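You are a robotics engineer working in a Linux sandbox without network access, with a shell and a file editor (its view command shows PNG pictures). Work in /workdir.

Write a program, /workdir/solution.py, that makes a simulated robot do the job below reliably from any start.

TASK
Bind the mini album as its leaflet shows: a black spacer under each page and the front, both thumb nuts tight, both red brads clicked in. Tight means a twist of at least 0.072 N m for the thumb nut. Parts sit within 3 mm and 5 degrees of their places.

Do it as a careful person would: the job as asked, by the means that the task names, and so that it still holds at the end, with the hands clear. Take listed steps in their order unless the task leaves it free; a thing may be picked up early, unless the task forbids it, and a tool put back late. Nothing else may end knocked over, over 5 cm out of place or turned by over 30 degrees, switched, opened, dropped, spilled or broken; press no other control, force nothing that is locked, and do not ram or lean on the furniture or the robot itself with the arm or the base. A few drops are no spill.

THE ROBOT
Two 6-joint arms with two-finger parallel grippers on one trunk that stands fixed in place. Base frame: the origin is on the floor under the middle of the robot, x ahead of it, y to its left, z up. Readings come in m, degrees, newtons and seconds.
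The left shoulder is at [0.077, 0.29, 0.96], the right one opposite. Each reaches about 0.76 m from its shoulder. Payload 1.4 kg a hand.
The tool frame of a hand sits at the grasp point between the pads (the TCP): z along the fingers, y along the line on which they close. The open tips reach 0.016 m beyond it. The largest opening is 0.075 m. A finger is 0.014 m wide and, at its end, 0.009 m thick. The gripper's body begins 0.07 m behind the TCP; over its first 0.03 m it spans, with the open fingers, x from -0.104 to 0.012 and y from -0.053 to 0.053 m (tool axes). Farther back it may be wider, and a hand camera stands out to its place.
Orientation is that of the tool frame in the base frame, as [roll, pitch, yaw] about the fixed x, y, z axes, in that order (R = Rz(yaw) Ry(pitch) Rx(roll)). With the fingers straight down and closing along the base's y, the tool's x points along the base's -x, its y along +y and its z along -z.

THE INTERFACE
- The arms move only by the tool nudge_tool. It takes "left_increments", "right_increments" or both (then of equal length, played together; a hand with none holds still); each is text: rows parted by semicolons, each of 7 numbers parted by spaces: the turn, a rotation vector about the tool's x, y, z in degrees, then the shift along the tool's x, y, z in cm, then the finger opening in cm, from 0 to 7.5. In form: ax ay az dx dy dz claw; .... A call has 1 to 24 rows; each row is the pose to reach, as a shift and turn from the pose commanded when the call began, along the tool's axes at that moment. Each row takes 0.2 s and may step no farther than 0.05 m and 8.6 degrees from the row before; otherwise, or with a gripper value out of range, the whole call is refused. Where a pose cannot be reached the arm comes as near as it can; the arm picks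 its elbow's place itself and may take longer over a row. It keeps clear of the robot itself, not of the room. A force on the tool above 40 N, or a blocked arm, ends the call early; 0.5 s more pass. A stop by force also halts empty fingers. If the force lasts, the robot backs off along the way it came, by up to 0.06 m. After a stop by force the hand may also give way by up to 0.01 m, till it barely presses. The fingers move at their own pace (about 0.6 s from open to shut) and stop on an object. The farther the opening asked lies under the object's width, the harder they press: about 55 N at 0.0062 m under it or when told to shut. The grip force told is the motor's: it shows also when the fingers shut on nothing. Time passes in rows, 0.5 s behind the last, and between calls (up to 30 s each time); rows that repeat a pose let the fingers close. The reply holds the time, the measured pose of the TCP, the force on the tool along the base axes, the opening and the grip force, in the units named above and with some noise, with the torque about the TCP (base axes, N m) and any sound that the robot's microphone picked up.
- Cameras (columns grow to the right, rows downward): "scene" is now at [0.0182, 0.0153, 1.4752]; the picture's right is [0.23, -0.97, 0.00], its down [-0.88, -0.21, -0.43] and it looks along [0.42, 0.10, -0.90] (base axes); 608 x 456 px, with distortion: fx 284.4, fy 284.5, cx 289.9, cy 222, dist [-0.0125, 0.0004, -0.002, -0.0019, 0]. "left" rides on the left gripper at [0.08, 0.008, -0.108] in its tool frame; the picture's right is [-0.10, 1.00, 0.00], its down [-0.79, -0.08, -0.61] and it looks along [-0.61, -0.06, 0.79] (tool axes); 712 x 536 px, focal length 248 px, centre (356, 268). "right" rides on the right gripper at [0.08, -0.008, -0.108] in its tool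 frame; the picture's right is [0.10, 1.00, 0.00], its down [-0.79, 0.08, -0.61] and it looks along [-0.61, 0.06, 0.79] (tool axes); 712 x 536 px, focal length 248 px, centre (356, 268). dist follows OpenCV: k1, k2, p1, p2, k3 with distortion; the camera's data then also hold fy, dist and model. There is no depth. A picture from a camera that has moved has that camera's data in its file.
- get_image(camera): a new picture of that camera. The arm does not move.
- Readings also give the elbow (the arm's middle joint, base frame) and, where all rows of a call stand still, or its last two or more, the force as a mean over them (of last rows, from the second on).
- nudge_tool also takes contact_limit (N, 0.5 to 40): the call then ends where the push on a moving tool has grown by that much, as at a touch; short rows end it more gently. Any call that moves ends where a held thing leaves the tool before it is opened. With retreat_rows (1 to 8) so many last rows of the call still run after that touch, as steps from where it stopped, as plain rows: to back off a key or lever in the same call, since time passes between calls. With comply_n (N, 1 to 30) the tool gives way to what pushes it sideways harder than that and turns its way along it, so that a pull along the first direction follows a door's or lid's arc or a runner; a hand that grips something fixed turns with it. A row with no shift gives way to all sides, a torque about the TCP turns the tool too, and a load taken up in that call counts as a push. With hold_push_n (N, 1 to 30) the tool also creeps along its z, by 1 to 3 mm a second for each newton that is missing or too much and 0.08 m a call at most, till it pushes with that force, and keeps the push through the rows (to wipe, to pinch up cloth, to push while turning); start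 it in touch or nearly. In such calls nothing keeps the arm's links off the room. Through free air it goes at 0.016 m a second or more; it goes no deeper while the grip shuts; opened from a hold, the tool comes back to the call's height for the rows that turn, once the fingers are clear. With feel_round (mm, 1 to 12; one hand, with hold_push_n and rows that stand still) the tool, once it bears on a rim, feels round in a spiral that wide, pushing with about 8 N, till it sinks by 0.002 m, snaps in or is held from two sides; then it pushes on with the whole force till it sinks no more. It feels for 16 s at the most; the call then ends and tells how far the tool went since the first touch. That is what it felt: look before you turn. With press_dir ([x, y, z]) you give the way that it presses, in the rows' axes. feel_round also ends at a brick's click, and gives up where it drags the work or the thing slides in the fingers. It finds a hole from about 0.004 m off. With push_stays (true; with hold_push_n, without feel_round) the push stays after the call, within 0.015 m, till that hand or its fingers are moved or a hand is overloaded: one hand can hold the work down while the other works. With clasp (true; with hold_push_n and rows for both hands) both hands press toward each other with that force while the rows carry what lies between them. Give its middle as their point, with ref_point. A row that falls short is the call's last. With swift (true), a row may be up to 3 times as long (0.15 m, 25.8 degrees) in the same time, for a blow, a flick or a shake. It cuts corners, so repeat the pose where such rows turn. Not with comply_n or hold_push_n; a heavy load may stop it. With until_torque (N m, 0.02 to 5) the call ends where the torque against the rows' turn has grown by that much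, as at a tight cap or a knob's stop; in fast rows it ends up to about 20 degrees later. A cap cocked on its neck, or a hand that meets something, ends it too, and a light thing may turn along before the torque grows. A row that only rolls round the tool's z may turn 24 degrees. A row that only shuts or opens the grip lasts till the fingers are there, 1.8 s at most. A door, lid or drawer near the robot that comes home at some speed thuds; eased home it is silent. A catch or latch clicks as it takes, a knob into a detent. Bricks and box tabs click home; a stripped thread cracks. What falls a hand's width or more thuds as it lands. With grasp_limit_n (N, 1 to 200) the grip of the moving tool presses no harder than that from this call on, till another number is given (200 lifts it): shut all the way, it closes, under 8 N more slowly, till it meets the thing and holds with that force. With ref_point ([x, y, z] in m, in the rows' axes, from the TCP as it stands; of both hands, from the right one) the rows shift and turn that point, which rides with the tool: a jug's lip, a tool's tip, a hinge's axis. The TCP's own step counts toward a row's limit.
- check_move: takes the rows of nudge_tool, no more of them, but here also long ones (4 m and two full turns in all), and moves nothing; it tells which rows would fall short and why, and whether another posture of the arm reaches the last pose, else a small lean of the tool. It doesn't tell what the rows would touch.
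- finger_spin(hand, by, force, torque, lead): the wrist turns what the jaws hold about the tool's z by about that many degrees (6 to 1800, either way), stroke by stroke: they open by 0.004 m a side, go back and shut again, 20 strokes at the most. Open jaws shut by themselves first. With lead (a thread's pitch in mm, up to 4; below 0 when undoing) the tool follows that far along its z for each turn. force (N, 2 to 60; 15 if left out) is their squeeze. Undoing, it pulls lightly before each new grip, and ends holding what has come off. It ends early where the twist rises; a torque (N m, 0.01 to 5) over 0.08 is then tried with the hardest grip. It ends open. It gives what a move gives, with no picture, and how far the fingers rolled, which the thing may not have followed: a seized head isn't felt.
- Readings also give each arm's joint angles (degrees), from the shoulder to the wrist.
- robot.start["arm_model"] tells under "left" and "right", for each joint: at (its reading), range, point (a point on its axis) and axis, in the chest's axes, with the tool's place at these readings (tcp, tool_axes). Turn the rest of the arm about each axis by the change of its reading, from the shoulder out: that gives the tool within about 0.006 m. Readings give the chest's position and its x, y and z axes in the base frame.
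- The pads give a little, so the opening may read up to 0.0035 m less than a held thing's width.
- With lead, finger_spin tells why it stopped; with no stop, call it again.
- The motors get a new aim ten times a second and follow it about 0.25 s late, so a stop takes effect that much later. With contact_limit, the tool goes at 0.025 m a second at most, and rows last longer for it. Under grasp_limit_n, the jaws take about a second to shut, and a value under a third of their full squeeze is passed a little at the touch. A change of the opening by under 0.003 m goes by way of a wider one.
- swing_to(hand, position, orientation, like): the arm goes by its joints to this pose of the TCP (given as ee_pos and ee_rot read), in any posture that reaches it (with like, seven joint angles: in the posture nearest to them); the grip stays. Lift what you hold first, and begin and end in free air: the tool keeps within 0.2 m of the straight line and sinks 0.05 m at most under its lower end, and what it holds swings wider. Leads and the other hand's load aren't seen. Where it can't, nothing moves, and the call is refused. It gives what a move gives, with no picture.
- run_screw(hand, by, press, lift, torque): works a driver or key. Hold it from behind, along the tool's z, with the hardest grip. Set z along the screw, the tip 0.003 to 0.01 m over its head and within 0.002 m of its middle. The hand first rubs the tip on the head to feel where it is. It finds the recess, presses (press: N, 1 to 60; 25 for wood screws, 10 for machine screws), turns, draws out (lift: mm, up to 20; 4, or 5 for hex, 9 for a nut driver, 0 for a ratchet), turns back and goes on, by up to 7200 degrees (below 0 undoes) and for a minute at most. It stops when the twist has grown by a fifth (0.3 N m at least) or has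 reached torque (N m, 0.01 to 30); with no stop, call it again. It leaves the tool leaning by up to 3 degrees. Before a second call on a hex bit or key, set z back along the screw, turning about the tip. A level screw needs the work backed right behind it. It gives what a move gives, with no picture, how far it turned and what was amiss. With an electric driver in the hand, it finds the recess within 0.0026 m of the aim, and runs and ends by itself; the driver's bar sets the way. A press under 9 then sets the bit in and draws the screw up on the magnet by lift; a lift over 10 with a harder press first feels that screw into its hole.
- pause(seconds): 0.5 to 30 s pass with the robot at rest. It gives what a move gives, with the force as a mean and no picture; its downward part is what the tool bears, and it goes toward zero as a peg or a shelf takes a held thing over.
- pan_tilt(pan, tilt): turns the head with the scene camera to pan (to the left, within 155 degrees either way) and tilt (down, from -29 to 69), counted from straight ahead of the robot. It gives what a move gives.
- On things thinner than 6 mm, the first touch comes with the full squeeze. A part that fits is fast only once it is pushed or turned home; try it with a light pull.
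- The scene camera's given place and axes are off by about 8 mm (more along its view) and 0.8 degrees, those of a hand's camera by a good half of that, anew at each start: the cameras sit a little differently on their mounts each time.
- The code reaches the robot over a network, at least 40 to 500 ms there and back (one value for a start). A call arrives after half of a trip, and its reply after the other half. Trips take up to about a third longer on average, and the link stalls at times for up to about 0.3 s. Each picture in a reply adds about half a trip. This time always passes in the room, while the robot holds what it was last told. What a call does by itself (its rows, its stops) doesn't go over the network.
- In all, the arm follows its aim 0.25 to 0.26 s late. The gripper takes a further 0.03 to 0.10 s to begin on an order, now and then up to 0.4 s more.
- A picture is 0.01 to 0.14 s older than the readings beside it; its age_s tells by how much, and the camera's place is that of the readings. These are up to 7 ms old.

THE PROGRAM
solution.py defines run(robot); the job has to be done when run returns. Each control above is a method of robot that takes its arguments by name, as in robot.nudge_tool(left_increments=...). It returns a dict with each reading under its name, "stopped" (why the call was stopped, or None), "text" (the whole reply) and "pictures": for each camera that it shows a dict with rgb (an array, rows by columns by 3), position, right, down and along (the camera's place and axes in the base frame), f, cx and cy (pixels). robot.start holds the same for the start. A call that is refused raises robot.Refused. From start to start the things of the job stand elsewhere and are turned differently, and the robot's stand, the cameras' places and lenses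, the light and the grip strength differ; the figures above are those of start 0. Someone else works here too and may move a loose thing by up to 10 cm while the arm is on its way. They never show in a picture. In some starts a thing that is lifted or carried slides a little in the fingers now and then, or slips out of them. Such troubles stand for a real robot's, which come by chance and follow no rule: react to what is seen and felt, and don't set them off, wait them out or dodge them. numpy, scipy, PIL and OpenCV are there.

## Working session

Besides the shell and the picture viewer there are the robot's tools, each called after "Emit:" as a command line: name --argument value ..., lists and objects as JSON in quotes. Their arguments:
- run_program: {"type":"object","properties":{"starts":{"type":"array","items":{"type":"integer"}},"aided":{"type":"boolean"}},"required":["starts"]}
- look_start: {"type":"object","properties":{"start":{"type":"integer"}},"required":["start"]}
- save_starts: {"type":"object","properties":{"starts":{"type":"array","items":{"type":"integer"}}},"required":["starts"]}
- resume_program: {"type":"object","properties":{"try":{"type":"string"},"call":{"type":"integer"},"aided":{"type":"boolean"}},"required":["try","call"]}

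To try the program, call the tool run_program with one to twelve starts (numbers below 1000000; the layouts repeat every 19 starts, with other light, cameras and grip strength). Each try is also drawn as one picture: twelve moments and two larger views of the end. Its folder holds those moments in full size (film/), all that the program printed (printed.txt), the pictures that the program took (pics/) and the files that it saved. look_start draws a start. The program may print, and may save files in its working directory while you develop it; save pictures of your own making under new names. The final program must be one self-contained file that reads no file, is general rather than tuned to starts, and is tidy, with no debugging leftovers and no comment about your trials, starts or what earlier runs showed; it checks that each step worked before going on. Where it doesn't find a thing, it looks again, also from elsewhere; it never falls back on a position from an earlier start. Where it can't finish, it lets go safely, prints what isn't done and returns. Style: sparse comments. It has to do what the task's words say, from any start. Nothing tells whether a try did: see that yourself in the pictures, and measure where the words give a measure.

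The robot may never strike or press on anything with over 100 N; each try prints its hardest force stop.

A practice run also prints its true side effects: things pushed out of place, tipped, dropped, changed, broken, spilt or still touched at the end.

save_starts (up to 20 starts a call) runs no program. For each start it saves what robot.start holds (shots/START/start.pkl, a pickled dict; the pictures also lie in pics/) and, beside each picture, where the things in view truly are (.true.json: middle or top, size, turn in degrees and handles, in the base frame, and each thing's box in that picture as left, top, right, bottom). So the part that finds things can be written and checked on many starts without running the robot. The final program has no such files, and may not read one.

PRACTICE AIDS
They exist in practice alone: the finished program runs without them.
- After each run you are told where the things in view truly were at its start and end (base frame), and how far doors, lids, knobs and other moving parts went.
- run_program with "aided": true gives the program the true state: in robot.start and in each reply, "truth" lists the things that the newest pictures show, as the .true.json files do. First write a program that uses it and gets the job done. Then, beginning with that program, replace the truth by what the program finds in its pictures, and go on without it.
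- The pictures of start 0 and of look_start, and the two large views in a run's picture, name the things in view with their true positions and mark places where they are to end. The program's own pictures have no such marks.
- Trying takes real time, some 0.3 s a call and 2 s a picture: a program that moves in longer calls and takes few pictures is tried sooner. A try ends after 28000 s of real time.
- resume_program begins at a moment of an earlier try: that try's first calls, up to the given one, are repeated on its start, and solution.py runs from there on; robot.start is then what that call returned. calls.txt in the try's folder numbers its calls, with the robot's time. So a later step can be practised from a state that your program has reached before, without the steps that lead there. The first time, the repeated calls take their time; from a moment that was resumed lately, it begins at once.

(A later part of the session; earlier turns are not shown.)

```bash
cd /workdir && cat src/e_knobs.py
```

```text
    # ------------------------------------------------------------ nuts and brads

    def look_past(self, arm, knob):
        """A view that shows a knob on the album, with the arm's errors checked against the album."""
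        view = arm.look(self.table)
        hidden = view.hidden.copy()
        view.hide(knob.shapes, knob.T, 5)
        self.sight_album(arm, view)
        view.hidden = hidden
        return view

    def sight_knob(self, arm, knob, radius=0.0):
        """Refines a knob's place by one more view; a view tells its direction well and its distance poorly."""
        on_album = apart(knob.T, self.album) < (100 if knob.loose else 60) * MM
        view = self.look_past(arm, knob) if on_album else arm.look(self.table)
        if not on_album:
            view.hide(self.album_model(), self.album)
        if knob.name == 'brad' and radius and not on_album:
            tries = ((25, 12, 0), (25, 12, -10), (25, 12, 10), (120, 90, 0))
            block = self.recognise(view, block_model(len(self.left('brad'))), self.block, tries)
            if block is None:
                return False
            self.set_block(block, 2 * MM)
        elif radius:
            knob.T, _ = lock_on(view, knob.shapes, knob.T, sideways(radius))
        if on_album:
            guess, share = lock_on(view, knob.shapes, knob.T, sideways(6 * MM))
            found = fit(view, knob.shapes, guess, spread(2, .1, .3, .1), (3, 3, 2, 1.5))
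        else:
            found, share = gauge(view, knob.shapes, knob.T)
        if found.score < .5 or share < .35:
            return False
        ray = found.T[:3, 3] + (0, 0, 6 * MM) - view.camera[:3, 3]
        noise = np.outer(ray, ray) * (.018 if found.score > .8 else .04) ** 2 + np.eye(3) * (.3 * MM) ** 2
        doubt = knob.doubt + np.diag([1, 1, 0] if on_album else [.4, .4, .4]) ** 2 * MM ** 2
        gain = doubt @ inv(doubt + noise)
        knob.T, knob.doubt = moved(knob.T, gain @ (found.T - knob.T)[:3, 3]), doubt - gain @ doubt
        return True

    def take_knob(self, arm, knob, grip, short):
        """Closes in on a knob and grips it, at most so much short of its middle."""
        def hand(height=0):
            return arm.drawn_in(above(knob.T @ grip, height * MM))

        self.use(arm)
        arm.claw = knob.opening
        knob.put(knob.T, 10 * MM, (.1 if knob.upright else 5) * MM)
        for height, radius in ((45, 28), (18, 0), (7, 0))[knob.upright or knob.loose:]:
            self.travel(arm, hand(height))
            before = knob.T
            if not self.sight_knob(arm, knob, radius * MM):
                self.lose(knob)
                return False
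            if apart(before, knob.T) > 30 * MM or apart(hand(), knob.T @ grip) > short or arm.ease(hand(), knob.opening) < 0:
                return False
        self.reach(arm, hand(), 1.2 * MM, MM, MM)
        self.sight_knob(arm, knob)
        if not knob.upright:
            ray = (arm.tool() @ arm.mount - knob.T)[:3, 3]
            knob.T = moved(knob.T, (0, 6, -4, 10)[knob.misses % 4] * MM * ray / norm(ray))
        if arm.miss(hand()) > 1.6 * MM:
            self.reach(arm, hand(), 1.2 * MM, MM, MM)
        got = self.seize(arm, knob, hand())
        knob.misses += not got
        return got

    def tow(self, arm, brad, other):
        """Draws the block nearer by the brad in the fingers, if the other one stands too far out."""
        inward = arm.inward(other.T)
        hand = other.T @ grip_pose(3 * MM, arm.bearing(other.T), 50 * DEG, other.clear)
        for shift in np.arange(0, 45, 5) * MM:
            if min(arm.ease(moved(hand, shift * inward + (0, 0, h)), other.opening) for h in (0, 55 * MM)) > 3:
                break
        if shift > 10 * MM:
            before = arm.tool()
            arm.play([before] * 4 + between(before, moved(before, shift * inward), 16), np.r_[1, 2, np.full(18, 3)])
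            arm.relax()
            way = (arm.tool() - before)[:3, 3] * (1, 1, 0)
            self.block, brad.T, other.T = (moved(T, way) for T in (self.block, brad.T, other.T))

    def fetch(self, knob, place):
        """Picks a knob up so that it can be set on a place; gives the arm and the knob's pose there."""
        for short in np.array([0, 4, 8, 16, 32]) * MM:
            way = self.plan(knob, moved(knob.T, (-short, 0, 0)), knob.goals(place))
            if way:
                break
        else:
            self.lose(knob)
            raise Trouble('the %s lies out of reach' % knob.name)
        _, arm, grip, goal = way
        try:
            if not self.take_knob(arm, knob, grip, min(short, 4 * MM) + MM):
                return None
        except Trouble:
            if arm.held is None:
                self.lose(knob)
            raise
        arm.held, knob.T, goal = (T @ knob.lying for T in (arm.held, knob.T, goal))
        knob.lay(0)
        in_block, knob.loose = not knob.loose, knob.name == 'brad'
        if knob.loose and in_block and len(self.left('brad')) > 1:
            other = self.left('brad')[1]
            self.tow(arm, knob, other)
            if apart(self.block @ pose((-BLOCK_X * MM, 0, 0)), other.T) > BLOCK_X * MM:
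                self.block = self.block @ HALF_TURN
        self.lift(arm)
        return arm, goal

    def offset(self, arm, goal):
        return (arm.tool() @ arm.held - goal)[:3, 3]

    def enter(self, arm, knob, goal, rim, swing):
        """Feels a knob onto its post or into its hole; it is in when it lies clearly lower than when set beside."""
        beside = moved(goal, -5.5 * MM * np.sign(knob.place[0]) * self.album[:3, 0])
        self.travel(arm, above(beside, rim + 10 * MM) @ inv(arm.held))
        self.check(arm, knob)
        arm.go(above(beside, rim + 3 * MM) @ inv(arm.held), tries=1)
        arm.clicked = False
        arm.press(above(beside, rim) @ inv(arm.held), 2.6)
        self.check(arm, knob)
        ahead = (arm.tool() @ (-1, 0, 1, 0))[:3] * (1, 1, 0)
        held, top, sunk, trim = arm.held, arm.read[2, 3], 0.0, np.zeros(3)
        for attempt, aside in enumerate((0, 0, 1.5, -1.5, 0, 3, -3, 1.5, 0, -1.5, 4.5, -4.5)):
            aside = (aside + 1.2 * (not knob.upright)) * MM * ahead / norm(ahead)
            contact = moved(goal @ inv(arm.held), trim + aside)
            contact[2, 3] = arm.tool()[2, 3] + sunk
            self.feel(arm, contact, attempt, swing, 2.4)
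            for least in (.8 * MM, 1.5 * MM, np.inf):
                self.check(arm, knob)
                off = self.offset(arm, goal) * (1, 1, 0)
                top = max(top, arm.read[2, 3])
                sunk = top - arm.read[2, 3]
                slid = np.any(abs(twist(inv(held) @ arm.held)) > spread(1.6, 1.6, 8, 8))
                if arm.clicked or sunk > 2.1 * MM and norm(off) < 5 * MM and not slid:
                    return True
                if slid or sunk < least:
                    break
                self.feel(arm, above(arm.tool(), -.5 * MM), attempt, .4 * swing, 3.5, False)
            if slid:
                break
            trim = np.clip(trim - .5 * (off - aside), -4 * MM, 4 * MM)
        arm.go(above(arm.tool(), 10 * MM), tries=1, pace=8 * MM)
        return False

    def set_in(self, arm, knob, goal, rim, swing):
        if not any(self.enter(arm, knob, goal, rim, swing) for _ in range(4)):
            raise Trouble('the %s does not find its way in' % knob.name)

    def set_down(self, arm, knob, goal):
        """Puts a knob on the front's label, to take it anew from there."""
        self.travel(arm, above(goal, 12 * MM) @ inv(arm.held))
        self.check(arm, knob)
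        arm.go(above(goal, 3 * MM) @ inv(arm.held), 1.5 * MM)
        self.check(arm, knob)
        arm.press(goal @ inv(arm.held), 1, 6)
        knob.put(level(np.r_[(arm.tool() @ arm.held)[:2, 3], self.label()[2, 3]], 0), 2 * MM, .1 * MM)
        self.let_go(arm, knob)

    def start_nut(self, nut):
        """Sets a nut on its post with the fingers upright; gives the arm, which still holds it."""
        label = self.label(.4 * nut.place[0])
        nut.upright = bool(apart(nut.T, label) < 25 * MM)
        got = self.fetch(nut, label)
        if not got:
            return None
        arm, goal = got
        if not nut.upright or arm.width > nut.width - .4 * MM:
            self.set_down(arm, nut, goal)
            return None
        seat = self.album @ self.seat(nut)
        heading = yaw_of(inv(arm.held)) + np.pi
        goal = level(seat[:3, 3], arm.bearing(seat) + REACH - heading)
        self.set_in(arm, nut, goal, self.album[2, 3] + POST * MM - seat[2, 3], 2 * MM)
        return arm

    def post(self, arm, seat, heading):
        """A nut's seat, turned to a heading that counts from the arm's bearing."""
        return level(seat[:3, 3], arm.bearing(seat) + heading)

    def heading(self, arm, seat):
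        return wrap(yaw_of(arm.tool()) + np.pi - arm.bearing(seat))

    def turn(self, arm, nut, seat, angle, rows, trim, force=1.3):
        """Turns the nut in the fingers clockwise, bearing down on it; tells by how much the wrist stays behind."""
        begin = self.heading(arm, seat)
        grip = inv(self.post(arm, seat, begin)) @ arm.tool()
        angle = min(angle, begin + REACH)
        speeds = np.r_[0, .4, .8, np.ones(rows - 5), .6, .2]
        path = [moved(self.post(arm, seat, begin - t * angle) @ grip, t * trim) for t in np.cumsum(speeds) / speeds.sum()]
        try:
            arm.play(path, force, swift=True)
        finally:
            nut.turned += begin - self.heading(arm, seat)
        trim[:2] += .6 * (arm.tool() - path[-1])[:2, 3].clip(-3 * MM, 3 * MM)
        trim[:2] = trim[:2].clip(-4 * MM, 4 * MM)
        return self.heading(arm, seat) - begin + angle

    def tighten(self, arm, nut, seat):
        """A stroke in short steps with a firm grip; True as soon as the nut withstands the wrist."""
        arm.grip(0, 42)
        tight = False
        while not tight and self.heading(arm, seat) > 8 * DEG - REACH:
            behind = self.turn(arm, nut, seat, 18 * DEG, 7, np.zeros(3), 4)
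            torque = arm.reply[arm.side + '_wrist_torque'][2]
            tight = torque > TIGHT - .015 and torque + behind * STIFFNESS[5] > 2 * TIGHT
        arm.play([arm.tool()] * 4, 1.3)
        return tight

    def turn_back(self, arm, nut, seat, trim):
        """Rolls the open fingers back round the nut, and tells how high it stands."""
        begin = self.heading(arm, seat)
        speeds = np.r_[.3, np.ones(10), .5, .15]
        heights = np.r_[np.full(10, 8), 7, 6, 5.5] * MM
        arm.play([moved(self.post(arm, seat, begin + t * (REACH - begin)) @ grip_pose(0, 0, 0, h), t * trim)
                  for t, h in zip(np.cumsum(speeds) / speeds.sum(), heights)], swift=True)
        height = self.knob_height(arm, nut, seat)
        target = self.post(arm, seat, REACH) @ grip_pose(0, 0, 0, 5.5 * MM)
        off = (arm.tool() - target)[:3, 3]
        trim -= .3 * off.clip(-3 * MM, 3 * MM)
        if norm(off[:2]) > 2 * MM or abs(off[2]) > 2.5 * MM:
            self.reach(arm, target, 2 * MM, 2.5 * MM, 2.5 * MM)
        return height

    def knob_height(self, arm, knob, seat):
        """How far a knob at its place stands over the front; None if it is not there."""
        view = self.look_past(arm, knob)
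        guess, share = lock_on(view, knob.shapes, seat, upward(-2 * MM, 11 * MM))
        found = fit(view, knob.shapes, guess, spread(.15, 1, .3, .1), (3, 2, 1.5))
        if share < .6:
            return None
        knob.T = above(seat, found.T[2, 3] - seat[2, 3])
        return knob.T[2, 3] - seat[2, 3]

    def screw_on(self, nut):
        seat = self.album @ self.seat(nut)
        forth, back = np.zeros((2, 3))
        if nut.arm is None:
            arm = nut.arm = self.start_nut(nut)
            if not arm:
                return False
            nut.T, nut.turned = above(seat, self.offset(arm, seat)[2]), 0.0
            arm.held = None
            self.turn(arm, nut, seat, 2 * REACH, 22, forth)
        else:
            arm = nut.arm
            self.use(arm)
            self.travel(arm, self.post(arm, seat, REACH) @ grip_pose(0, 0, 0, 25 * MM))
            self.knob_height(arm, nut, seat)
        for _ in range(18):
            arm.grip(nut.opening)
            if self.turn_back(arm, nut, seat, back) is None:
                nut.arm = None
                self.lose(nut)
                raise Trouble('the nut is not on its post')
            if nut.turned < THREAD - 2 * REACH - 30 * DEG:
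                arm.grip(0, 14)
                self.turn(arm, nut, seat, 2 * REACH, 20, forth)
            elif self.tighten(arm, nut, seat):
                self.let_go(arm, nut)
                height = self.knob_height(arm, nut, seat)
                return nut.turned > THREAD - 90 * DEG or height is not None and height < 2.5 * MM
        raise Trouble('the nut does not get tight')

    def size_up(self, brad):
        """Views from three sides tell where a loose brad is, and how it lies."""
        middle = apply(brad.T, brad.shapes[0].points).mean(0)
        near = apart(brad.T, self.album) < .13
        arm = self.nearest(middle)[0]
        self.use(arm)
        arm.claw = OPEN
        patches = []
        for heading in arm.bearing(brad.T) + np.array([0, 70, -70]) * DEG:
            over = level((*middle[:2], self.album[2, 3] + (POST + 32 * near) * MM), heading)
            view = self.hover(arm, apply(over, (20 * MM, 0, 0)), heading, 25 * DEG)
            if near:
                self.sight_album(arm, view)
            self.hide_knobs(view)
            patches += [(view, *patch) for patch in red_patch(view, middle)]
            if not patches:
                return False
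            middle, stray = crossing([frame for _, _, frame in patches])
        ways = [(lean, yaw) for lean in LEANS for yaw in (ALL_ROUND if lean % 180 else [arm.bearing(brad.T) + np.pi])]
        lean, yaw = max(ways, key=lambda way: sum(brad_likeness(*patch, resting(*way)) for patch in patches))
        brad.lay(lean, yaw * (lean > 0))
        brad.put(level(middle - apply(brad.lying, HEAD), 0), 2 * MM, 2 * MM)
        return len(patches) > 1 and stray < 4 * MM and -8 * MM < brad.T[2, 3] - self.table < 55 * MM

    def push_home(self, arm, brad, seat):
        """Presses on a brad that stands in its hole, with the shut fingertips."""
        top = self.post(arm, seat, 0) @ grip_pose(0, 0, 0, BRAD_HEIGHT * MM)
        self.use(arm)
        arm.grip(0, 10)
        self.travel(arm, above(top, 18 * MM))
        if self.knob_height(arm, brad, seat) is None:
            brad.arm = None
            self.lose(brad)
            raise Trouble('the brad is not in its hole')
        self.reach(arm, above(top, 6 * MM), 1.5 * MM, 2 * MM, 2 * MM)
        for force in (5, 9):
            if not arm.clicked:
                arm.press(top, force)
        arm.relax()
        arm.go(above(top, 18 * MM), tries=1, pace=12 * MM)
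        height = self.knob_height(arm, brad, seat)
        return arm.clicked or height is not None and height < 2 * MM

    def click_in(self, brad):
        seat = self.album @ self.seat(brad)
        if brad.arm is None:
            if brad.loose and not self.size_up(brad):
                self.lose(brad)
                return False
            if brad.lean and not self.plan(brad, brad.T, brad.goals(self.label())):
                brad.next_lean = brad.lean
            halfway = brad.next_lean > 0
            got = self.fetch(brad, self.label() if halfway else seat)
            if not got:
                return False
            arm, goal = got
            if halfway:
                self.set_down(arm, brad, goal)
                return False
            self.set_in(arm, brad, goal, PIN * MM, 2.5 * MM)
            brad.arm = arm
            brad.put(seat, .3 * MM, 2 * MM)
            for force in (3, 5.5):
                if not arm.clicked:
                    arm.press(goal @ inv(arm.held), force)
            self.let_go(arm, brad)
        return brad.arm.clicked or self.push_home(brad.arm, brad, seat)

    # ------------------------------------------------------------ the whole

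    def put_back(self, arm, part):
        if arm.width < EMPTY:
            part.T, part.fell, arm.held = None, (arm.tool() @ arm.held)[:2, 3], None
        elif arm.width < ON_EDGE and isinstance(part, Sheet):
            self.topple(arm, part)
        elif apart(part.T, self.album @ self.seat(part)) < 5 * MM:
            self.let_go(arm, part)
        else:
            arm.rise(self.album[2, 3] + 68 * MM)
            self.lay_down(arm, part, part.T)

    def recover(self, part):
        """Puts back what is still in the fingers, and lifts the hands clear."""
        for arm in self.arms:
            if arm.parked:
                continue
            arm.grip(max(part.opening, 20 * MM) if arm.held is None else 0)
            if arm.held is not None:
                self.put_back(arm, part)
            arm.rise(self.album[2, 3] + 80 * MM)

    def fit_part(self, part):
        step = dict(nut=self.screw_on, brad=self.click_in).get(part.name, self.bind)
        troubled, unfound = False, 0
        for attempt in range(24):
            try:
                if troubled:
                    self.recover(part)
                    troubled = False
                if part.T is None:
                    self.find(part, attempt)
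                unfound += part.T is None
                if unfound > 4:
                    break
                if part.T is None:
                    continue
                if self.shaken and part.fell is None and apart(part.T, self.album) > .1 and not self.capped():
                    self.true_up()
                if step(part):
                    return
            except Trouble as trouble:
                print(trouble)
                troubled = self.shaken = True
        raise Trouble('the %s is not fitted' % part.name)

    def work(self):
        view = self.find_album()
        self.plumb(view.camera[:3, 3])
        view.balance(self.album[:3, 3], .25)
        for name in ('front',) + PAGES + ('spacer', 'brad', 'nut'):
            self.survey(view, name, self.album[:2, 3], .45, .05)
        for arm in reversed(self.arms):
            for _ in range(3):
                try:
                    if not arm.calibrated:
                        self.calibrate(arm)
                except Trouble as trouble:
                    print(trouble)
            if not arm.calibrated:
                raise Trouble('the %s camera does not make out the album' % arm.side)
        while self.todo:
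            part = self.todo[0]
            self.fit_part(part)
            part.seat = self.seat(part)
            self.height += part.thickness if isinstance(part, Sheet) else 0
            self.done.append(self.todo.pop(0))

    def withdraw(self):
        """Puts down what is still held, and takes the hands away."""
        for arm, attempt in product(self.arms, range(4)):
            try:
                if self.todo and self.album is not None and not arm.parked and attempt < 2:
                    self.recover(self.todo[0])
                if arm.held is not None:
                    arm.press(arm.tool(), 2)
                    self.let_go(arm, self.todo[0])
                self.park(arm)
            except Trouble as trouble:
                print(trouble)


def run(robot):
    job = Job(robot)
    try:
        job.work()
    except Trouble as trouble:
        print(trouble)
    job.withdraw()
    print('Not done: ' + ', '.join(part.name for part in job.todo) if job.todo else 'The album is bound.')
```

```bash
cd /workdir && cp final_v12c.py solution.py && cat src/d_task.py
```

```text
# ---------------------------------------------------------------- the job

PAGES = ('blue', 'red', 'cream', 'green')       # the leaflet's order, from the back up
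BITE = 4.5 * MM                                 # how far the fingertips reach below a sheet's top face
EMPTY, ON_EDGE = 1 * MM, 5 * MM                 # openings below which the fingers hold nothing, or a sheet by its faces
SHOULDER = 7 * MM                               # where a post widens, from its tip
PROBES = np.array([(0, 0), (0, 0), (0, 0), (-2.5, 0), (2.5, 0), (0, -1.5), (0, 1.5), (-1.5, 0), (1.5, 0)]) * MM
GOOD = .72                                      # share of an outline that has to be found
THREAD = 6 * 360 * DEG                          # how far a nut turns from where it takes hold
TIGHT = .155                                    # N m at the wrist, of which about .06 is friction
REACH = 103 * DEG                               # how far the wrist rolls either way on a nut


def lowest(hand):
    return apply(hand, np.array(box(-6, 6, 0, 0, TIP, TIP)) * MM)[:, 2].min()


def grip_pose(ahead, heading, tilt, height):
    """The hand in a thing's frame, its fingertips so far ahead of the middle and reaching down to a height."""
    hand = hand_pose((0, 0, 0), heading, tilt)
    tips = apply(hand, (0, 0, TIP * MM))
    return moved(hand, (ahead * np.cos(heading) - tips[0], ahead * np.sin(heading) - tips[1], height - lowest(hand)))


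class Part:
    def __init__(self, name, shapes, width, height):
        self.name, self.shapes, self.breadth = name, shapes, width
        self.height = height * MM               # of its frame over the table, as it is laid out
        self.T = self.home = self.fell = None
        self.loose = False                      # true of a brad that has left its block
        self.barred, self.missed, self.refuted = [], [], []
        self.hold(width)

    def hold(self, width, room=18, middle=(0, 0, 0), endwise=False):
        """Sets where the fingers take it, and by how much wider they open."""
        self.width, self.opening = width * MM, min((width + room) * MM, OPEN)
        self.middle, self.endwise = np.array(middle) * MM, endwise


class Sheet(Part):
    """A flat part that goes on the posts."""

    def __init__(self, name, shapes, width, thickness):
        super().__init__(name, shapes, width, 13 + thickness)
        self.thickness = thickness * MM
        self.strip = name == 'spacer'
        self.top = (0, PANEL_Y, PANEL) if name in PAGES else (0, 0, 0)
        self.holes = np.array([(s * HOLE_X, 0 if self.strip else HOLE_Y, -thickness) for s in (-1, 1)]) * MM

    def roll(self):
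        return np.arcsin(self.T[2, 1])

    def hangs_over(self, goal):
        return norm(apply(inv(goal) @ self.T, self.holes)[:, :2] - self.holes[:, :2], axis=1).max() < 5 * MM

    def may_be(self, T):
        """Whether a sheet that is seen at a pose may be this one, whose place is roughly known."""
        along, across, _ = apply(inv(self.T), T[:3, 3])
        parallel = abs(np.sin(yaw_of(T) - yaw_of(self.T))) < .1
        return np.hypot(along / (2.5 if parallel else 1), across) < 14 * MM

    def lies_at(self, goal):
        gap = apply(inv(goal) @ self.T, self.holes)[:, 2].max() + self.thickness
        return gap < (3.2 if self.name == 'front' else 4.5) * MM

    def grips(self, _):
        """Ways to hold it clear of the rails it lies on, each with its cost."""
        tilts = (15, 20, 25, 30, 35) if self.strip else (-28, -22, -15, -10, 0, 10, 15, 20, 25, 30)
        offsets = (0, -22, 22, -40, 40) if self.strip else (0, -12, 12) + ((-24, 24) if self.middle.any() else (-48, 48, 55))
        off_middle = 1.5 if self.strip and self.fell is None else .4
        frame = pose(self.middle, (0 if self.width else -self.roll(), 0, self.endwise * 90 * DEG))
        for heading, tilt, offset in product((0, np.pi), tilts, offsets[:1] if self.endwise else offsets):
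            cost = abs(tilt - 10) * .4 + abs(offset) * off_middle + 8 * (offset > 20) + 35 * (tilt < -15)
            yield cost, frame @ grip_pose(offset * MM, heading, tilt * DEG, -BITE)


class Knob(Part):
    """A nut or a brad; its frame is in the middle of the face that it stands on."""

    def __init__(self, name, shapes, width, height, place, clear):
        super().__init__(name, shapes, width, height)
        self.place, self.clear = np.array(place) * MM, clear * MM
        self.doubt, self.upright, self.arm = None, False, None
        self.turned, self.misses, self.model = 0.0, 0, shapes
        self.lay(0)

    def lay(self, lean, yaw=0.0):
        """Sets how it leans in its frame, which stays level."""
        self.lean, self.yaw, self.lying = lean, yaw, resting(lean, yaw)
        self.shapes, self.next_lean = placed(self.model, self.lying), LEANS[lean]

    def put(self, T, across, up):
        self.T, self.doubt = level(T[:3, 3], 0), np.diag([across, across, up]) ** 2

    def goals(self, place):
        turns = ALL_ROUND[::5] if self.lean else np.array([0, 30, -30]) * DEG
        return [level(place[:3, 3], turn) @ resting(self.next_lean) @ inv(self.lying) for turn in turns]

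    def grips(self, bearing):
        return self.grips_to_carry(bearing) if self.next_lean == self.lean else self.grips_to_right()

    def grips_to_carry(self, bearing):
        tilts = (0,) if self.upright else (0, 15, 20, 25, 30, 35, 40, 44, 47, 50, 52)
        asides = (REACH / DEG - 4,) if self.upright else range(-90, 91, 15) if self.lean else (0, -20, 20)
        for tilt, aside in product(tilts, asides):
            heading = bearing + aside * DEG
            askew = abs(np.sin(heading - self.yaw) * np.sin(self.lean * DEG))
            yield tilt * .5 + abs(aside) * .1 + 60 * askew, grip_pose(3 * MM if tilt else 0, heading, tilt * DEG, self.clear)

    def grips_to_right(self):
        """Ways to take a fallen brad across its head that also suit its next lean."""
        for heading, tilt in product((0, np.pi), (-22, -12, 0, 8, 20, 25, 30, 40, 50)):
            later = tilt + np.cos(heading) * (self.lean - self.next_lean)
            if self.next_lean:
                grip = grip_pose(np.sign(tilt) * 2 * MM, self.yaw + heading, tilt * DEG, self.clear)
            else:
                grip = self.lying @ grip_pose(np.sign(later) * 2 * MM, heading, later * DEG, 1.5 * MM)
            if -24 < later < 51:
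                yield abs(tilt - 10) * .5 + abs(later - 20) * .5, grip


class Job:
    def __init__(self, robot):
        self.robot = robot
        self.arms = [Arm(robot, 'right'), Arm(robot, 'left')]
        self.album = self.table = self.block = None
        self.height, self.shaken = 0.0, False
        self.todo, self.done, self.vacant = [], [], []
        for name in PAGES + ('front',):
            shapes, thickness = (front_model(), COVER) if name == 'front' else (page_model(name), CARD)
            self.todo += [Sheet('spacer', spacer_model(), 16, STRIP), Sheet(name, shapes, 2 * HALF_WIDTH, thickness)]
        self.todo += [Knob('nut', nut_model(), 18, 0, (s * HOLE_X, HOLE_Y), 3) for s in (-1, 1)]
        self.todo += [Knob('brad', brad_model(), 14.4, BLOCK, (s * BRAD_X, BRAD_Y), 2.2) for s in (-1, 1)]

    def left(self, name):
        return [part for part in self.todo if part.name == name]

    def laid_out(self):
        return [part for part in self.todo if isinstance(part, Sheet) and part.T is not None]

    def seat(self, part):
        """A part's place on the album as it now stands."""
        if isinstance(part, Knob):
            return pose((*part.place, self.height))
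        return pose((0, HOLE_Y * MM - part.holes[0, 1], self.height + part.thickness))

    def label(self, x=0.0):
        return self.album @ pose((x, -7 * MM, self.height))

    def nearest(self, spot):
        return sorted(self.arms, key=lambda arm: norm(spot[:2] - arm.points[0, :2]))

    def hide_knobs(self, view):
        for part in self.done:
            if isinstance(part, Knob):
                view.hide(part.shapes, self.album @ part.seat, 3)

    def capped(self):
        return sum(part.name == 'nut' and part.arm is not None for part in self.done + self.todo)

    def album_model(self):
        sheets = [part for part in self.done if isinstance(part, Sheet)]
        knobs = [part for part in self.done if isinstance(part, Knob)]
        holder, *back = back_model()
        closed = len(sheets) == 2 * len(PAGES) + 2
        model = [holder._replace(weight=.5 if closed else 1), *back]
        if len(sheets) > 2:
            model[1:] = [s._replace(side=0) for s in back]
        for sheet in sheets[:-2]:
            model += placed([sheet.shapes[0]._replace(side=0)], sheet.seat)
        for sheet in sheets[-2:]:
            model += placed(sheet.shapes, sheet.seat, 1 if sheet.name == 'front' else .2)
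        model += posts(self.height / MM)[self.capped():]
        return model + [s for knob in knobs for s in placed(knob.shapes, knob.seat, .5)]

    # ------------------------------------------------------------ getting about

    def travel(self, arm, target, within=4 * MM):
        safe = self.album[2, 3] + (68 + 12 * (self.height > 28 * MM)) * MM
        if apart(arm.tool(), target) > 30 * MM or norm(turn_of(inv(arm.tool()) @ target)) > 15 * DEG:
            arm.rise(safe)
            high = arm.drawn_in(above(target, max(safe - target[2, 3], 0)))
            arm.go(target if arm.solve(high) is None else high, 12 * MM)
        if arm.miss(target) > within:
            arm.go(target, within)

    def hover(self, arm, spot, heading, tilt):
        """Takes up a viewpoint, or the nearest one that the arm reaches."""
        inward = np.r_[arm.points[0, :2] - spot[:2], 0]
        poses = (hand_pose(spot + share * inward, heading, tilt) for share in np.arange(0, .4, .03))
        target = next((T for T in poses if arm.ease(T) > 7), None)
        if target is not None:
            self.travel(arm, target, 12 * MM)
        return arm.look(self.table)

    def park(self, arm):
        if not arm.parked:
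            if self.album is not None:
                arm.rise(self.album[2, 3] + 110 * MM)
            aside = arm.chest @ hand_pose((.25, .37 if arm.side == 'left' else -.37, .04), 0)
            arm.go(arm.actual(arm.solve(aside, model=arm.nominal)), 20 * MM)
            arm.parked = True

    def use(self, arm):
        for other in self.arms:
            if other is not arm:
                self.park(other)
        arm.parked = False

    def fouls(self, part, hand):
        """Whether an open finger would come down on a post."""
        column = np.array([(s * HOLE_X, HOLE_Y, z) for s in (-1, 1) for z in np.linspace(0, POST, 10)]) * MM
        x, y, z = apply(inv(hand) @ self.album, column).T
        up = TIP * MM - z
        beside = (abs(y) > part.width / 2 - 3 * MM) & (abs(y) < part.opening / 2 + 8 * MM + .2 * up)
        return np.any(beside & (up > -2 * MM) & (x < 12 * MM) & (x > -12 * MM - .8 * up))

    def hemmed(self, part, hand):
        """Whether the table, the album or the sheets over a fallen thing leave the hand no room."""
        if self.hanging(part) if isinstance(part, Sheet) else not part.loose:
            return False
        body = hand_points(part.opening)
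        if apply(hand, body[body[:, 2] < -25 * MM])[:, 2].min() < self.table + 12 * MM:
            return True
        blocks = [(self.album, 78, 44.5, -2.5), (self.album, HALF_LENGTH + 1, HALF_WIDTH + 1, self.height / MM + .5)]
        if part.loose:
            tips = apply(above(hand, 2 * MM), body)
            blocks += [(self.album @ pose((x * MM, HOLE_Y * MM, 0)), 9, 9, POST + 8) for x in (-HOLE_X, HOLE_X)]
        else:
            sides = np.outer((-1, 1), (part.width / 2 / MM + 1, part.opening / 2 / MM + 3.5)).ravel()
            tips = apply(above(hand, BITE), np.array([(x, y, TIP) for x in (-6, 0, 6) for y in sides]) * MM)
        if part.fell is not None:
            blocks += [(other.T, HALF_LENGTH + 2, other.breadth / 2 + 2, -5) for other in self.laid_out() if other is not part]
        for T, length, width, top in blocks:
            x, y, z = apply(inv(T), tips).T / MM
            if np.any((abs(x) < length) & (abs(y) < width) & (z < top)):
                return True
        return False

    def plan(self, part, start, goals):
        """The cheapest way to carry a part from start to one of the goals: cost, arm, grip and goal."""
        def ease(T):
            return min(arm.ease(above(T @ grip, h), part.opening) for h in (0, 55 * MM))

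        best = None
        options = [(cost + 6 * arm.parked + 12 * sum(apart(start @ grip, T) < 10 * MM for T in part.missed), arm, grip)
                   for arm in self.arms for cost, grip in part.grips(arm.bearing(start))]
        for cost, arm, grip in sorted(options, key=lambda option: option[0]):
            if best and cost + 4 > best[0]:
                break
            barred = any(arm is other and np.allclose(start @ grip, T, atol=.03) for other, T in part.barred)
            first = -1 if barred or self.fouls(part, start @ grip) or self.hemmed(part, start @ grip) else ease(start)
            if first < 3:
                continue
            for goal in goals:
                room = min(first, ease(goal))
                if room > 3 and (best is None or cost + 200 / room < best[0]):
                    best = cost + 200 / room, arm, grip, goal
        return best

    # ------------------------------------------------------------ finding things

    def overview(self):
        for arm in self.arms:
            self.park(arm)
        picture = self.robot.get_image(camera='scene')['pictures']['scene']
        view = View(picture, camera_of(picture))
        view.hide([shape(box(0, PLATE_EDGE / MM, -400, 400, PLATE_TOP / MM, PLATE_TOP / MM), 'black')], self.arms[0].chest, 3)
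        for arm in self.arms:
            view.hide([shape(box(-110, 110, -70, 70, -250, 20), 'black')], arm.tool())
        return view

    def find_album(self):
        """Gives the overview in which it was found."""
        middle = self.arms[0].chest[:3, 3] + (.42, 0, -.2)
        for pan in (None, 0, -25, 25):
            if pan is not None:
                self.robot.pan_tilt(pan=pan, tilt=62)
            view = self.overview().balance(middle, .25)
            starts = [search(view, back_model(), middle + (0, 0, z), .22, ALL_ROUND[::2], step=3 * MM)[0][1] for z in (-.04, 0, .04)]
            found = best_of(fit(view, back_model(), T @ flip, spread(15, 30, .3, 5), (5, 4, 3, 3, 2, 1.5))
                            for T in starts for flip in FLIPS)
            if found.score > .5:
                self.set_album(found.T)
                return view
        raise Trouble('the album is not in view')

    def set_album(self, T):
        self.album = level(T[:3, 3], yaw_of(T))
        self.table = self.album[2, 3] - HOLDER_DEPTH * MM

    def plumb(self, eye):
        """The overview tells the album's distance poorly; a hand's camera, from well above, tells it better."""
< truncated lines 296-517 >
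... turned on edge')
            if abs(arm.width - part.width) > 4 * MM:
                arm.grip(part.opening)
                return False
            if target is None or abs((arm.tool() - target)[2, 3]) < 2.2 * MM:
                break
        arm.held = inv(arm.tool()) @ part.T
        arm.held[1, 3] -= apply(arm.held, part.middle)[1]
        return True

    def lift(self, arm):
        arm.go(above(arm.tool(), 12 * MM), tries=1, pace=8 * MM)

    def let_go(self, arm, part):
        if part.name != 'nut' or part.arm is None:
            arm.relax()
        arm.grip(arm.width + 10.4 * MM)
        arm.held = None
        arm.go(above(arm.tool(), 25 * MM), tries=1, pace=12 * MM)

    def lay_down(self, arm, part, goal):
        self.travel(arm, arm.drawn_in(above(goal @ inv(arm.held), 12 * MM)))
        with suppress(Trouble):
            self.sight_held(arm, part)
        hand = arm.drawn_in(goal @ inv(arm.held))
        self.reach(arm, hand, 2 * MM, 2 * MM, MM)
        part.T = hand @ arm.held
        self.let_go(arm, part)

    def topple(self, arm, sheet):
        """Lets go of a sheet that has turned on edge in the fingers, over the rails and so far aslant that it falls flat."""
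        poses = (sheet.home @ flip @ pose(turn=(lean * DEG, 0, 0)) for flip in FLIPS for lean in (-30, 30))
        hand = arm.drawn_in(max((above(T @ inv(arm.held), 7 * MM) for T in poses), key=arm.ease))
        self.travel(arm, arm.drawn_in(above(hand, 12 * MM)))
        self.reach(arm, hand, 2 * MM, 2 * MM, 2 * MM)
        self.let_go(arm, sheet)
        sheet.T, sheet.fell = None, sheet.home[:2, 3]

    def feel(self, arm, contact, attempt, swing, force, ease_off=True):
        """One try at feeling a thing in; each attempt sways in another way."""
        sway = self.album[:3, :2].T[::1 if attempt % 2 else -1] * swing * (1, .7, 1.25)[attempt % 3]
        arm.feel(contact, sway, force, attempt * np.array([2.4, 3.9]), ease_off)

    # ------------------------------------------------------------ the sheets

    def approach(self, arm, sheet, grip):
        """Brings the open fingers close over a sheet; False if it does not lie as it was thought to."""
        self.use(arm)
        arm.claw = sheet.opening
        self.travel(arm, arm.drawn_in(above(sheet.T @ grip, 45 * MM)))
        before = sheet.T
        tries = ((22, 12, 0), (0, 0, 0), (22, 12, -14), (22, 12, 18), (130, 90, 0), (130, 90, -14))
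        if not self.sight(arm, sheet, tries[:6 if sheet.fell is None else 4]):
            sheet.barred += [(arm, sheet.T @ grip)] * (sheet.fell is not None)
            self.lose(sheet)
            return False
        hand = sheet.T @ grip
        if apart(before, sheet.T) > 30 * MM or abs(wrap(yaw_of(before) - yaw_of(sheet.T))) > 15 * DEG:
            return False
        if arm.ease(hand, sheet.opening, 5.5 * MM) < 1:
            sheet.missed.append(hand)
            return False
        if self.hemmed(sheet, hand) or sheet.fell is not None and (self.hanging(sheet) or self.fouls(sheet, hand)):
            return False
        arm.go(above(hand, 14 * MM), 2 * MM, tries=2)
        before = sheet.T
        return self.sight(arm, sheet, ((0, 0, 0), (12, 8, 0))) and apart(before, sheet.T) < 8 * MM

    def touch_down(self, arm, sheet, hand):
        """Lowers the fingertips beside a sheet until they meet what it lies on."""
        self.reach(arm, above(hand, BITE), 2 * MM, 2 * MM, 2 * MM)
        if (arm.tool() - hand)[2, 3] > BITE + 5 * MM:
            raise Trouble('something is in the way of the fingers')
        arm.press(above(hand, BITE - max(sheet.thickness, sheet.middle[2])), 1.5)

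    def take(self, arm, sheet, grip):
        try:
            if not self.approach(arm, sheet, grip):
                return False
            hand, low = sheet.T @ grip, sheet.T[2, 3] < self.table + 8 * MM or sheet.fell is not None
            sheet.missed.append(hand)
            if low:
                self.touch_down(arm, sheet, hand)
            else:
                self.reach(arm, hand, 2.5 * MM, 1.5 * MM, MM)
            if self.seize(arm, sheet, None if low else hand):
                sheet.missed = []
            return not sheet.missed
        except Trouble:
            sheet.barred.append((arm, sheet.T @ grip))
            if arm.reply['stopped']:
                self.lose(sheet)
            raise

    def drag(self, sheet):
        """Draws a sheet a little way into the open, or down its slope, with the fingertips on top of it."""
        at_album = np.all(abs(apply(inv(self.album), sheet.T[:3, 3])[:2]) < (.115, .075))
        steep = lean_of(sheet.T) > 20 * DEG and not sheet.strip
        shift = sheet.T[:3, 2] if steep else ((sheet.home if at_album else self.album) - sheet.T)[:3, 3]
        shift = shift * (1, 1, 0) * 24 * MM / max(norm(shift[:2]), MM)
        sheet.hold(0, 4, sheet.top)
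        way = self.plan(sheet, sheet.T, [moved(sheet.T, shift)])
        if way is None:
            self.lose(sheet)
            raise Trouble('the %s lies out of reach' % sheet.name)
        _, arm, grip, _ = way
        if self.approach(arm, sheet, grip):
            top = above(sheet.T @ grip, BITE)
            self.reach(arm, above(top, 3 * MM), 2 * MM, 2 * MM, 2 * MM)
            arm.play(between(arm.tool(), top, 6) + between(top, moved(top, shift), 16), np.minimum(np.arange(22) * .6, 3.5))
            arm.relax()
            self.lift(arm)
            sheet.T, sheet.fell, sheet.missed = None, sheet.T[:2, 3], []

    def bring_home(self, sheet):
        """Lays a fallen sheet back on the rails. A page is best taken by its raised picture, which needs no room."""
        holds = [(sheet.breadth, 9)]
        if sheet.name in PAGES:
            across, endwise = (PANEL_WIDTH, 9, sheet.top), (PANEL_LENGTH, 9, sheet.top, True)
            holds = [endwise, across] if abs(sheet.roll()) > 31 * DEG else [across] + holds
        spare = [T for T in self.vacant if not sheet.strip]
        for hold, places in product(holds[len(sheet.missed) // 2:], ([sheet.home], spare)):
            sheet.hold(*hold)
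            way = self.plan(sheet, sheet.T, [T @ flip for T in places for flip in FLIPS])
            if way:
                _, arm, grip, goal = way
                if self.take(arm, sheet, grip):
                    sheet.T, sheet.fell = goal, None
                    self.lift(arm)
                    self.lay_down(arm, sheet, goal)
                return
        self.drag(sheet)

    def hole_offsets(self, arm, sheet):
        """From the posts' tips to the underside of the holes."""
        holes = apply(inv(self.album) @ arm.tool() @ arm.held, sheet.holes)
        return holes[np.argsort(holes[:, 0])] - np.array([(s * HOLE_X, HOLE_Y, POST) for s in (-1, 1)]) * MM

    def thread(self, arm, sheet, goal):
        """Lowers a sheet over the posts' tips, past their shoulders and down to the stack."""
        def hand(depth, aside=(0, 0)):
            return moved(goal, self.album[:3, :3] @ (*aside, POST * MM - self.height - depth)) @ inv(arm.held)

        if not sheet.hangs_over(goal):
            self.travel(arm, hand(-14 * MM, (0, (-12 if sheet.strip else -22) * MM)))
            self.check(arm, sheet)
            arm.go(hand(-4 * MM), tries=1, pace=15 * MM)
        self.check(arm, sheet)
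        floor = self.album[2, 3] + self.height + (PANEL * MM if sheet.strip else 0) + 1.2 * MM
        trim, along = np.zeros((2, 2))
        force, deepest, stalled = 2.2, -1.0, 0
        for attempt in range(30):
            off = self.hole_offsets(arm, sheet)
            depth, aside = -off[:, 2].mean(), off[:, :2].mean(0)
            on_tips = depth < .8 * MM
            bottom = min(POST * MM - self.height, lowest(hand(0)) - floor)
            stalled += 1
            if depth > 2.5 * MM and abs(off[:, :2]).max() < 4.5 * MM:
                sheet.T = arm.tool() @ arm.held
            if depth > deepest + 2 * MM:
                force, deepest, stalled = 2.2, depth, 0
            elif arm.reply[arm.side + '_wrist_force'][2] < 4:
                force = min(force + .7, 4 if on_tips else 6)
            yielding = aside - aside.clip(-2 * MM, 2 * MM)
            if abs(off[:, :2] * (on_tips, 1)).max() > 4.5 * MM and off[:, 2].min() < MM:
                arm.go(above(arm.tool(), 5 * MM - off[:, 2].min()), tries=1, pace=8 * MM)
                deepest = -1.0
            elif on_tips and stalled > 11:
                raise Trouble('the %s does not find the posts' % sheet.name)
            elif on_tips:
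                trim = np.clip(trim - .4 * (aside - along) * (attempt > 0 and depth > -3 * MM), -2 * MM, 2 * MM)
                along = np.array([(0, 0, 0, -2.5, 0, 2.5)[stalled % 6] * MM, 0])
                self.feel(arm, hand(-MM, trim + along), attempt, 2.5 * MM, force)
            elif stalled > (4 if depth > min(bottom - 4 * MM, SHOULDER + 6 * MM) else len(PROBES) - 1):
                break
            elif depth < min(SHOULDER + 2.3 * MM, bottom):
                sink = np.clip(SHOULDER, depth, depth + 4 * MM) if stalled < 2 else depth - MM
                contact = hand(sink, yielding + PROBES[stalled])
                self.feel(arm, contact, attempt, 2.5 * MM, force, depth < SHOULDER + MM)
            elif depth < bottom - 2.5 * MM:
                arm.press(hand(bottom, yielding), force - 2.2, 10)
            else:
                break
            self.check(arm, sheet)
        else:
            raise Trouble('the %s does not go down the posts' % sheet.name)
        self.let_go(arm, sheet)

    def seated(self, arm, sheet, goal):
        """Sees whether a sheet that was let go lies in its place."""
        view = arm.look(self.table)
        found = fit(view, sheet.shapes, goal, spread(1, 3, 2, .5), (8, 6, 4, 3, 2, 1.5))
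        for lift, angle in ((6, 0), (4, 5), (4, -5), (14, 0), (POST - SHOULDER / MM - self.height / MM, 0)):
            if found.score < GOOD + .1:
                guess = above(goal, lift * MM) @ pose(turn=(0, angle * DEG, 0))
                other = fit(view, sheet.shapes, guess, spread(1, 5, 3, .5), (8, 6, 4, 3, 2, 1.5))
                found = other if other.score > found.score + .08 else found
        relative = inv(view.camera) @ found.T
        view.hide(sheet.shapes, found.T)
        self.sight_album(arm, view)
        sheet.T = view.camera @ relative
        return found.score < GOOD or sheet.lies_at(goal)

    def seats(self, sheet):
        seat = self.album @ self.seat(sheet)
        return [seat, seat @ HALF_TURN] if sheet.strip else [seat]

    def hanging(self, sheet):
        return [goal for goal in self.seats(sheet) if sheet.hangs_over(goal)]

    def route(self, sheet):
        """The way to the posts, or else to a place on the rails from which there is a good one; and which of the two."""
        way = self.plan(sheet, sheet.T, self.hanging(sheet) or self.seats(sheet))
        if way is None or way[0] > 50 and not self.hanging(sheet):
            stops = [T @ flip for T in self.vacant if .05 < apart(T, sheet.T) < .15 for flip in FLIPS]
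            onward = [self.plan(sheet, T, self.seats(sheet)) for T in stops]
            detour = self.plan(sheet, sheet.T, [T for T, then in zip(stops, onward) if then and then[0] < 50])
            if detour:
                return detour, False
        if way is None:
            self.lose(sheet)
            raise Trouble('the %s lies out of reach' % sheet.name)
        return way, True

    def bind(self, sheet):
        hanging = self.hanging(sheet)
        if hanging and sheet.lies_at(hanging[0]):
            return True
        if sheet.fell is not None and not hanging and (apart(sheet.T, sheet.home) > 15 * MM or lean_of(sheet.T) > 5 * DEG):
            self.bring_home(sheet)
            return False
        sheet.fell = None
        sheet.hold(sheet.breadth)
        (_, arm, grip, goal), direct = self.route(sheet)
        if not self.take(arm, sheet, grip):
            return False
        if not hanging:
            sheet.home = sheet.T
            self.vacant += [sheet.T] * (direct and not sheet.strip)
            self.lift(arm)
        if not direct:
            self.lay_down(arm, sheet, goal)
            return False
        self.thread(arm, sheet, goal)
        return self.seated(arm, sheet, goal)

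    # ------------------------------------------------------------ the back in its holder

    def find_back(self, arm, turn):
        """The pose of the back with all that lies on it, measured apart from the holder; None if that fails."""
        holder, *stack = self.album_model()
        top = pose((0, 0, self.height))
        stack = placed(stack, inv(top))
        bearing = arm.bearing(self.album) + turn
        arm.claw = OPEN
        view = self.hover(arm, apply(level(self.album[:3, 3], bearing), (25 * MM, 0, 95 * MM + self.height)), bearing, 0)
        found = best_of(measure(view, stack, self.album @ top, radius * MM, 24) for radius in (0, 12, 35))
        found = settle(view, stack, found)
        relative = inv(view.camera) @ found.T @ inv(top)
        view.hide(stack, found.T)
        base = settle(view, [holder], measure(view, [holder], self.album))
        if min(found.score, base.score) < GOOD:
            return None
        arm.learn(view, base, self.album)
        return view.camera @ relative

    def shift_back(self, arm, back, goal, attempt):
        """Lifts the back a little by one of its posts, and feels it in at the goal."""
        point = np.array([HOLE_X * (-1) ** attempt, HOLE_Y, max(self.height / MM + 4, POST - 18)]) * MM
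        heading = arm.bearing(self.album) - yaw_of(self.album)
        here, there = (level(apply(T, point), yaw_of(T)) @ grip_pose(0, heading, 0, 0) for T in (back, goal))
        arm.claw = 20 * MM
        self.travel(arm, above(here, 24 * MM))
        self.reach(arm, here, 1.5 * MM, 1.5 * MM, 1.5 * MM)
        arm.grip(0, 25)
        if arm.width > 1.5 * MM:
            there = there @ pose((inv(here) @ arm.tool())[:3, 3] * (1, 0, 1))
            arm.go(above(arm.tool(), 5 * MM), tries=1, pace=5 * MM)
            arm.go(above(there, 4 * MM), 1.5 * MM, pace=5 * MM, tries=3)
            self.feel(arm, there, attempt, 1.5 * MM, 1.5)
            arm.relax()
        arm.grip(20 * MM)
        arm.go(above(arm.tool(), 25 * MM), tries=1, pace=12 * MM)

    def true_up(self):
        """Sees to it that the back lies between the holder's corners."""
        arm = self.arms[0]
        self.use(arm)
        feet = np.array([(s * HOLE_X, HOLE_Y, 0) for s in (-1, 1)]) * MM
        for attempt, turn in enumerate((0, 0, -50, 0, 50, 0)):
            back = self.find_back(arm, turn * DEG)
            if back is None:
                continue
            aside = norm((apply(back, feet) - apply(self.album, feet))[:, :2], axis=1).max()
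            if aside < 2.8 * MM or aside + np.clip((back - self.album)[2, 3], 0, 2 * MM) < 4.4 * MM:
                break
            self.shift_back(arm, back, self.album, attempt)
        self.shaken = False
```

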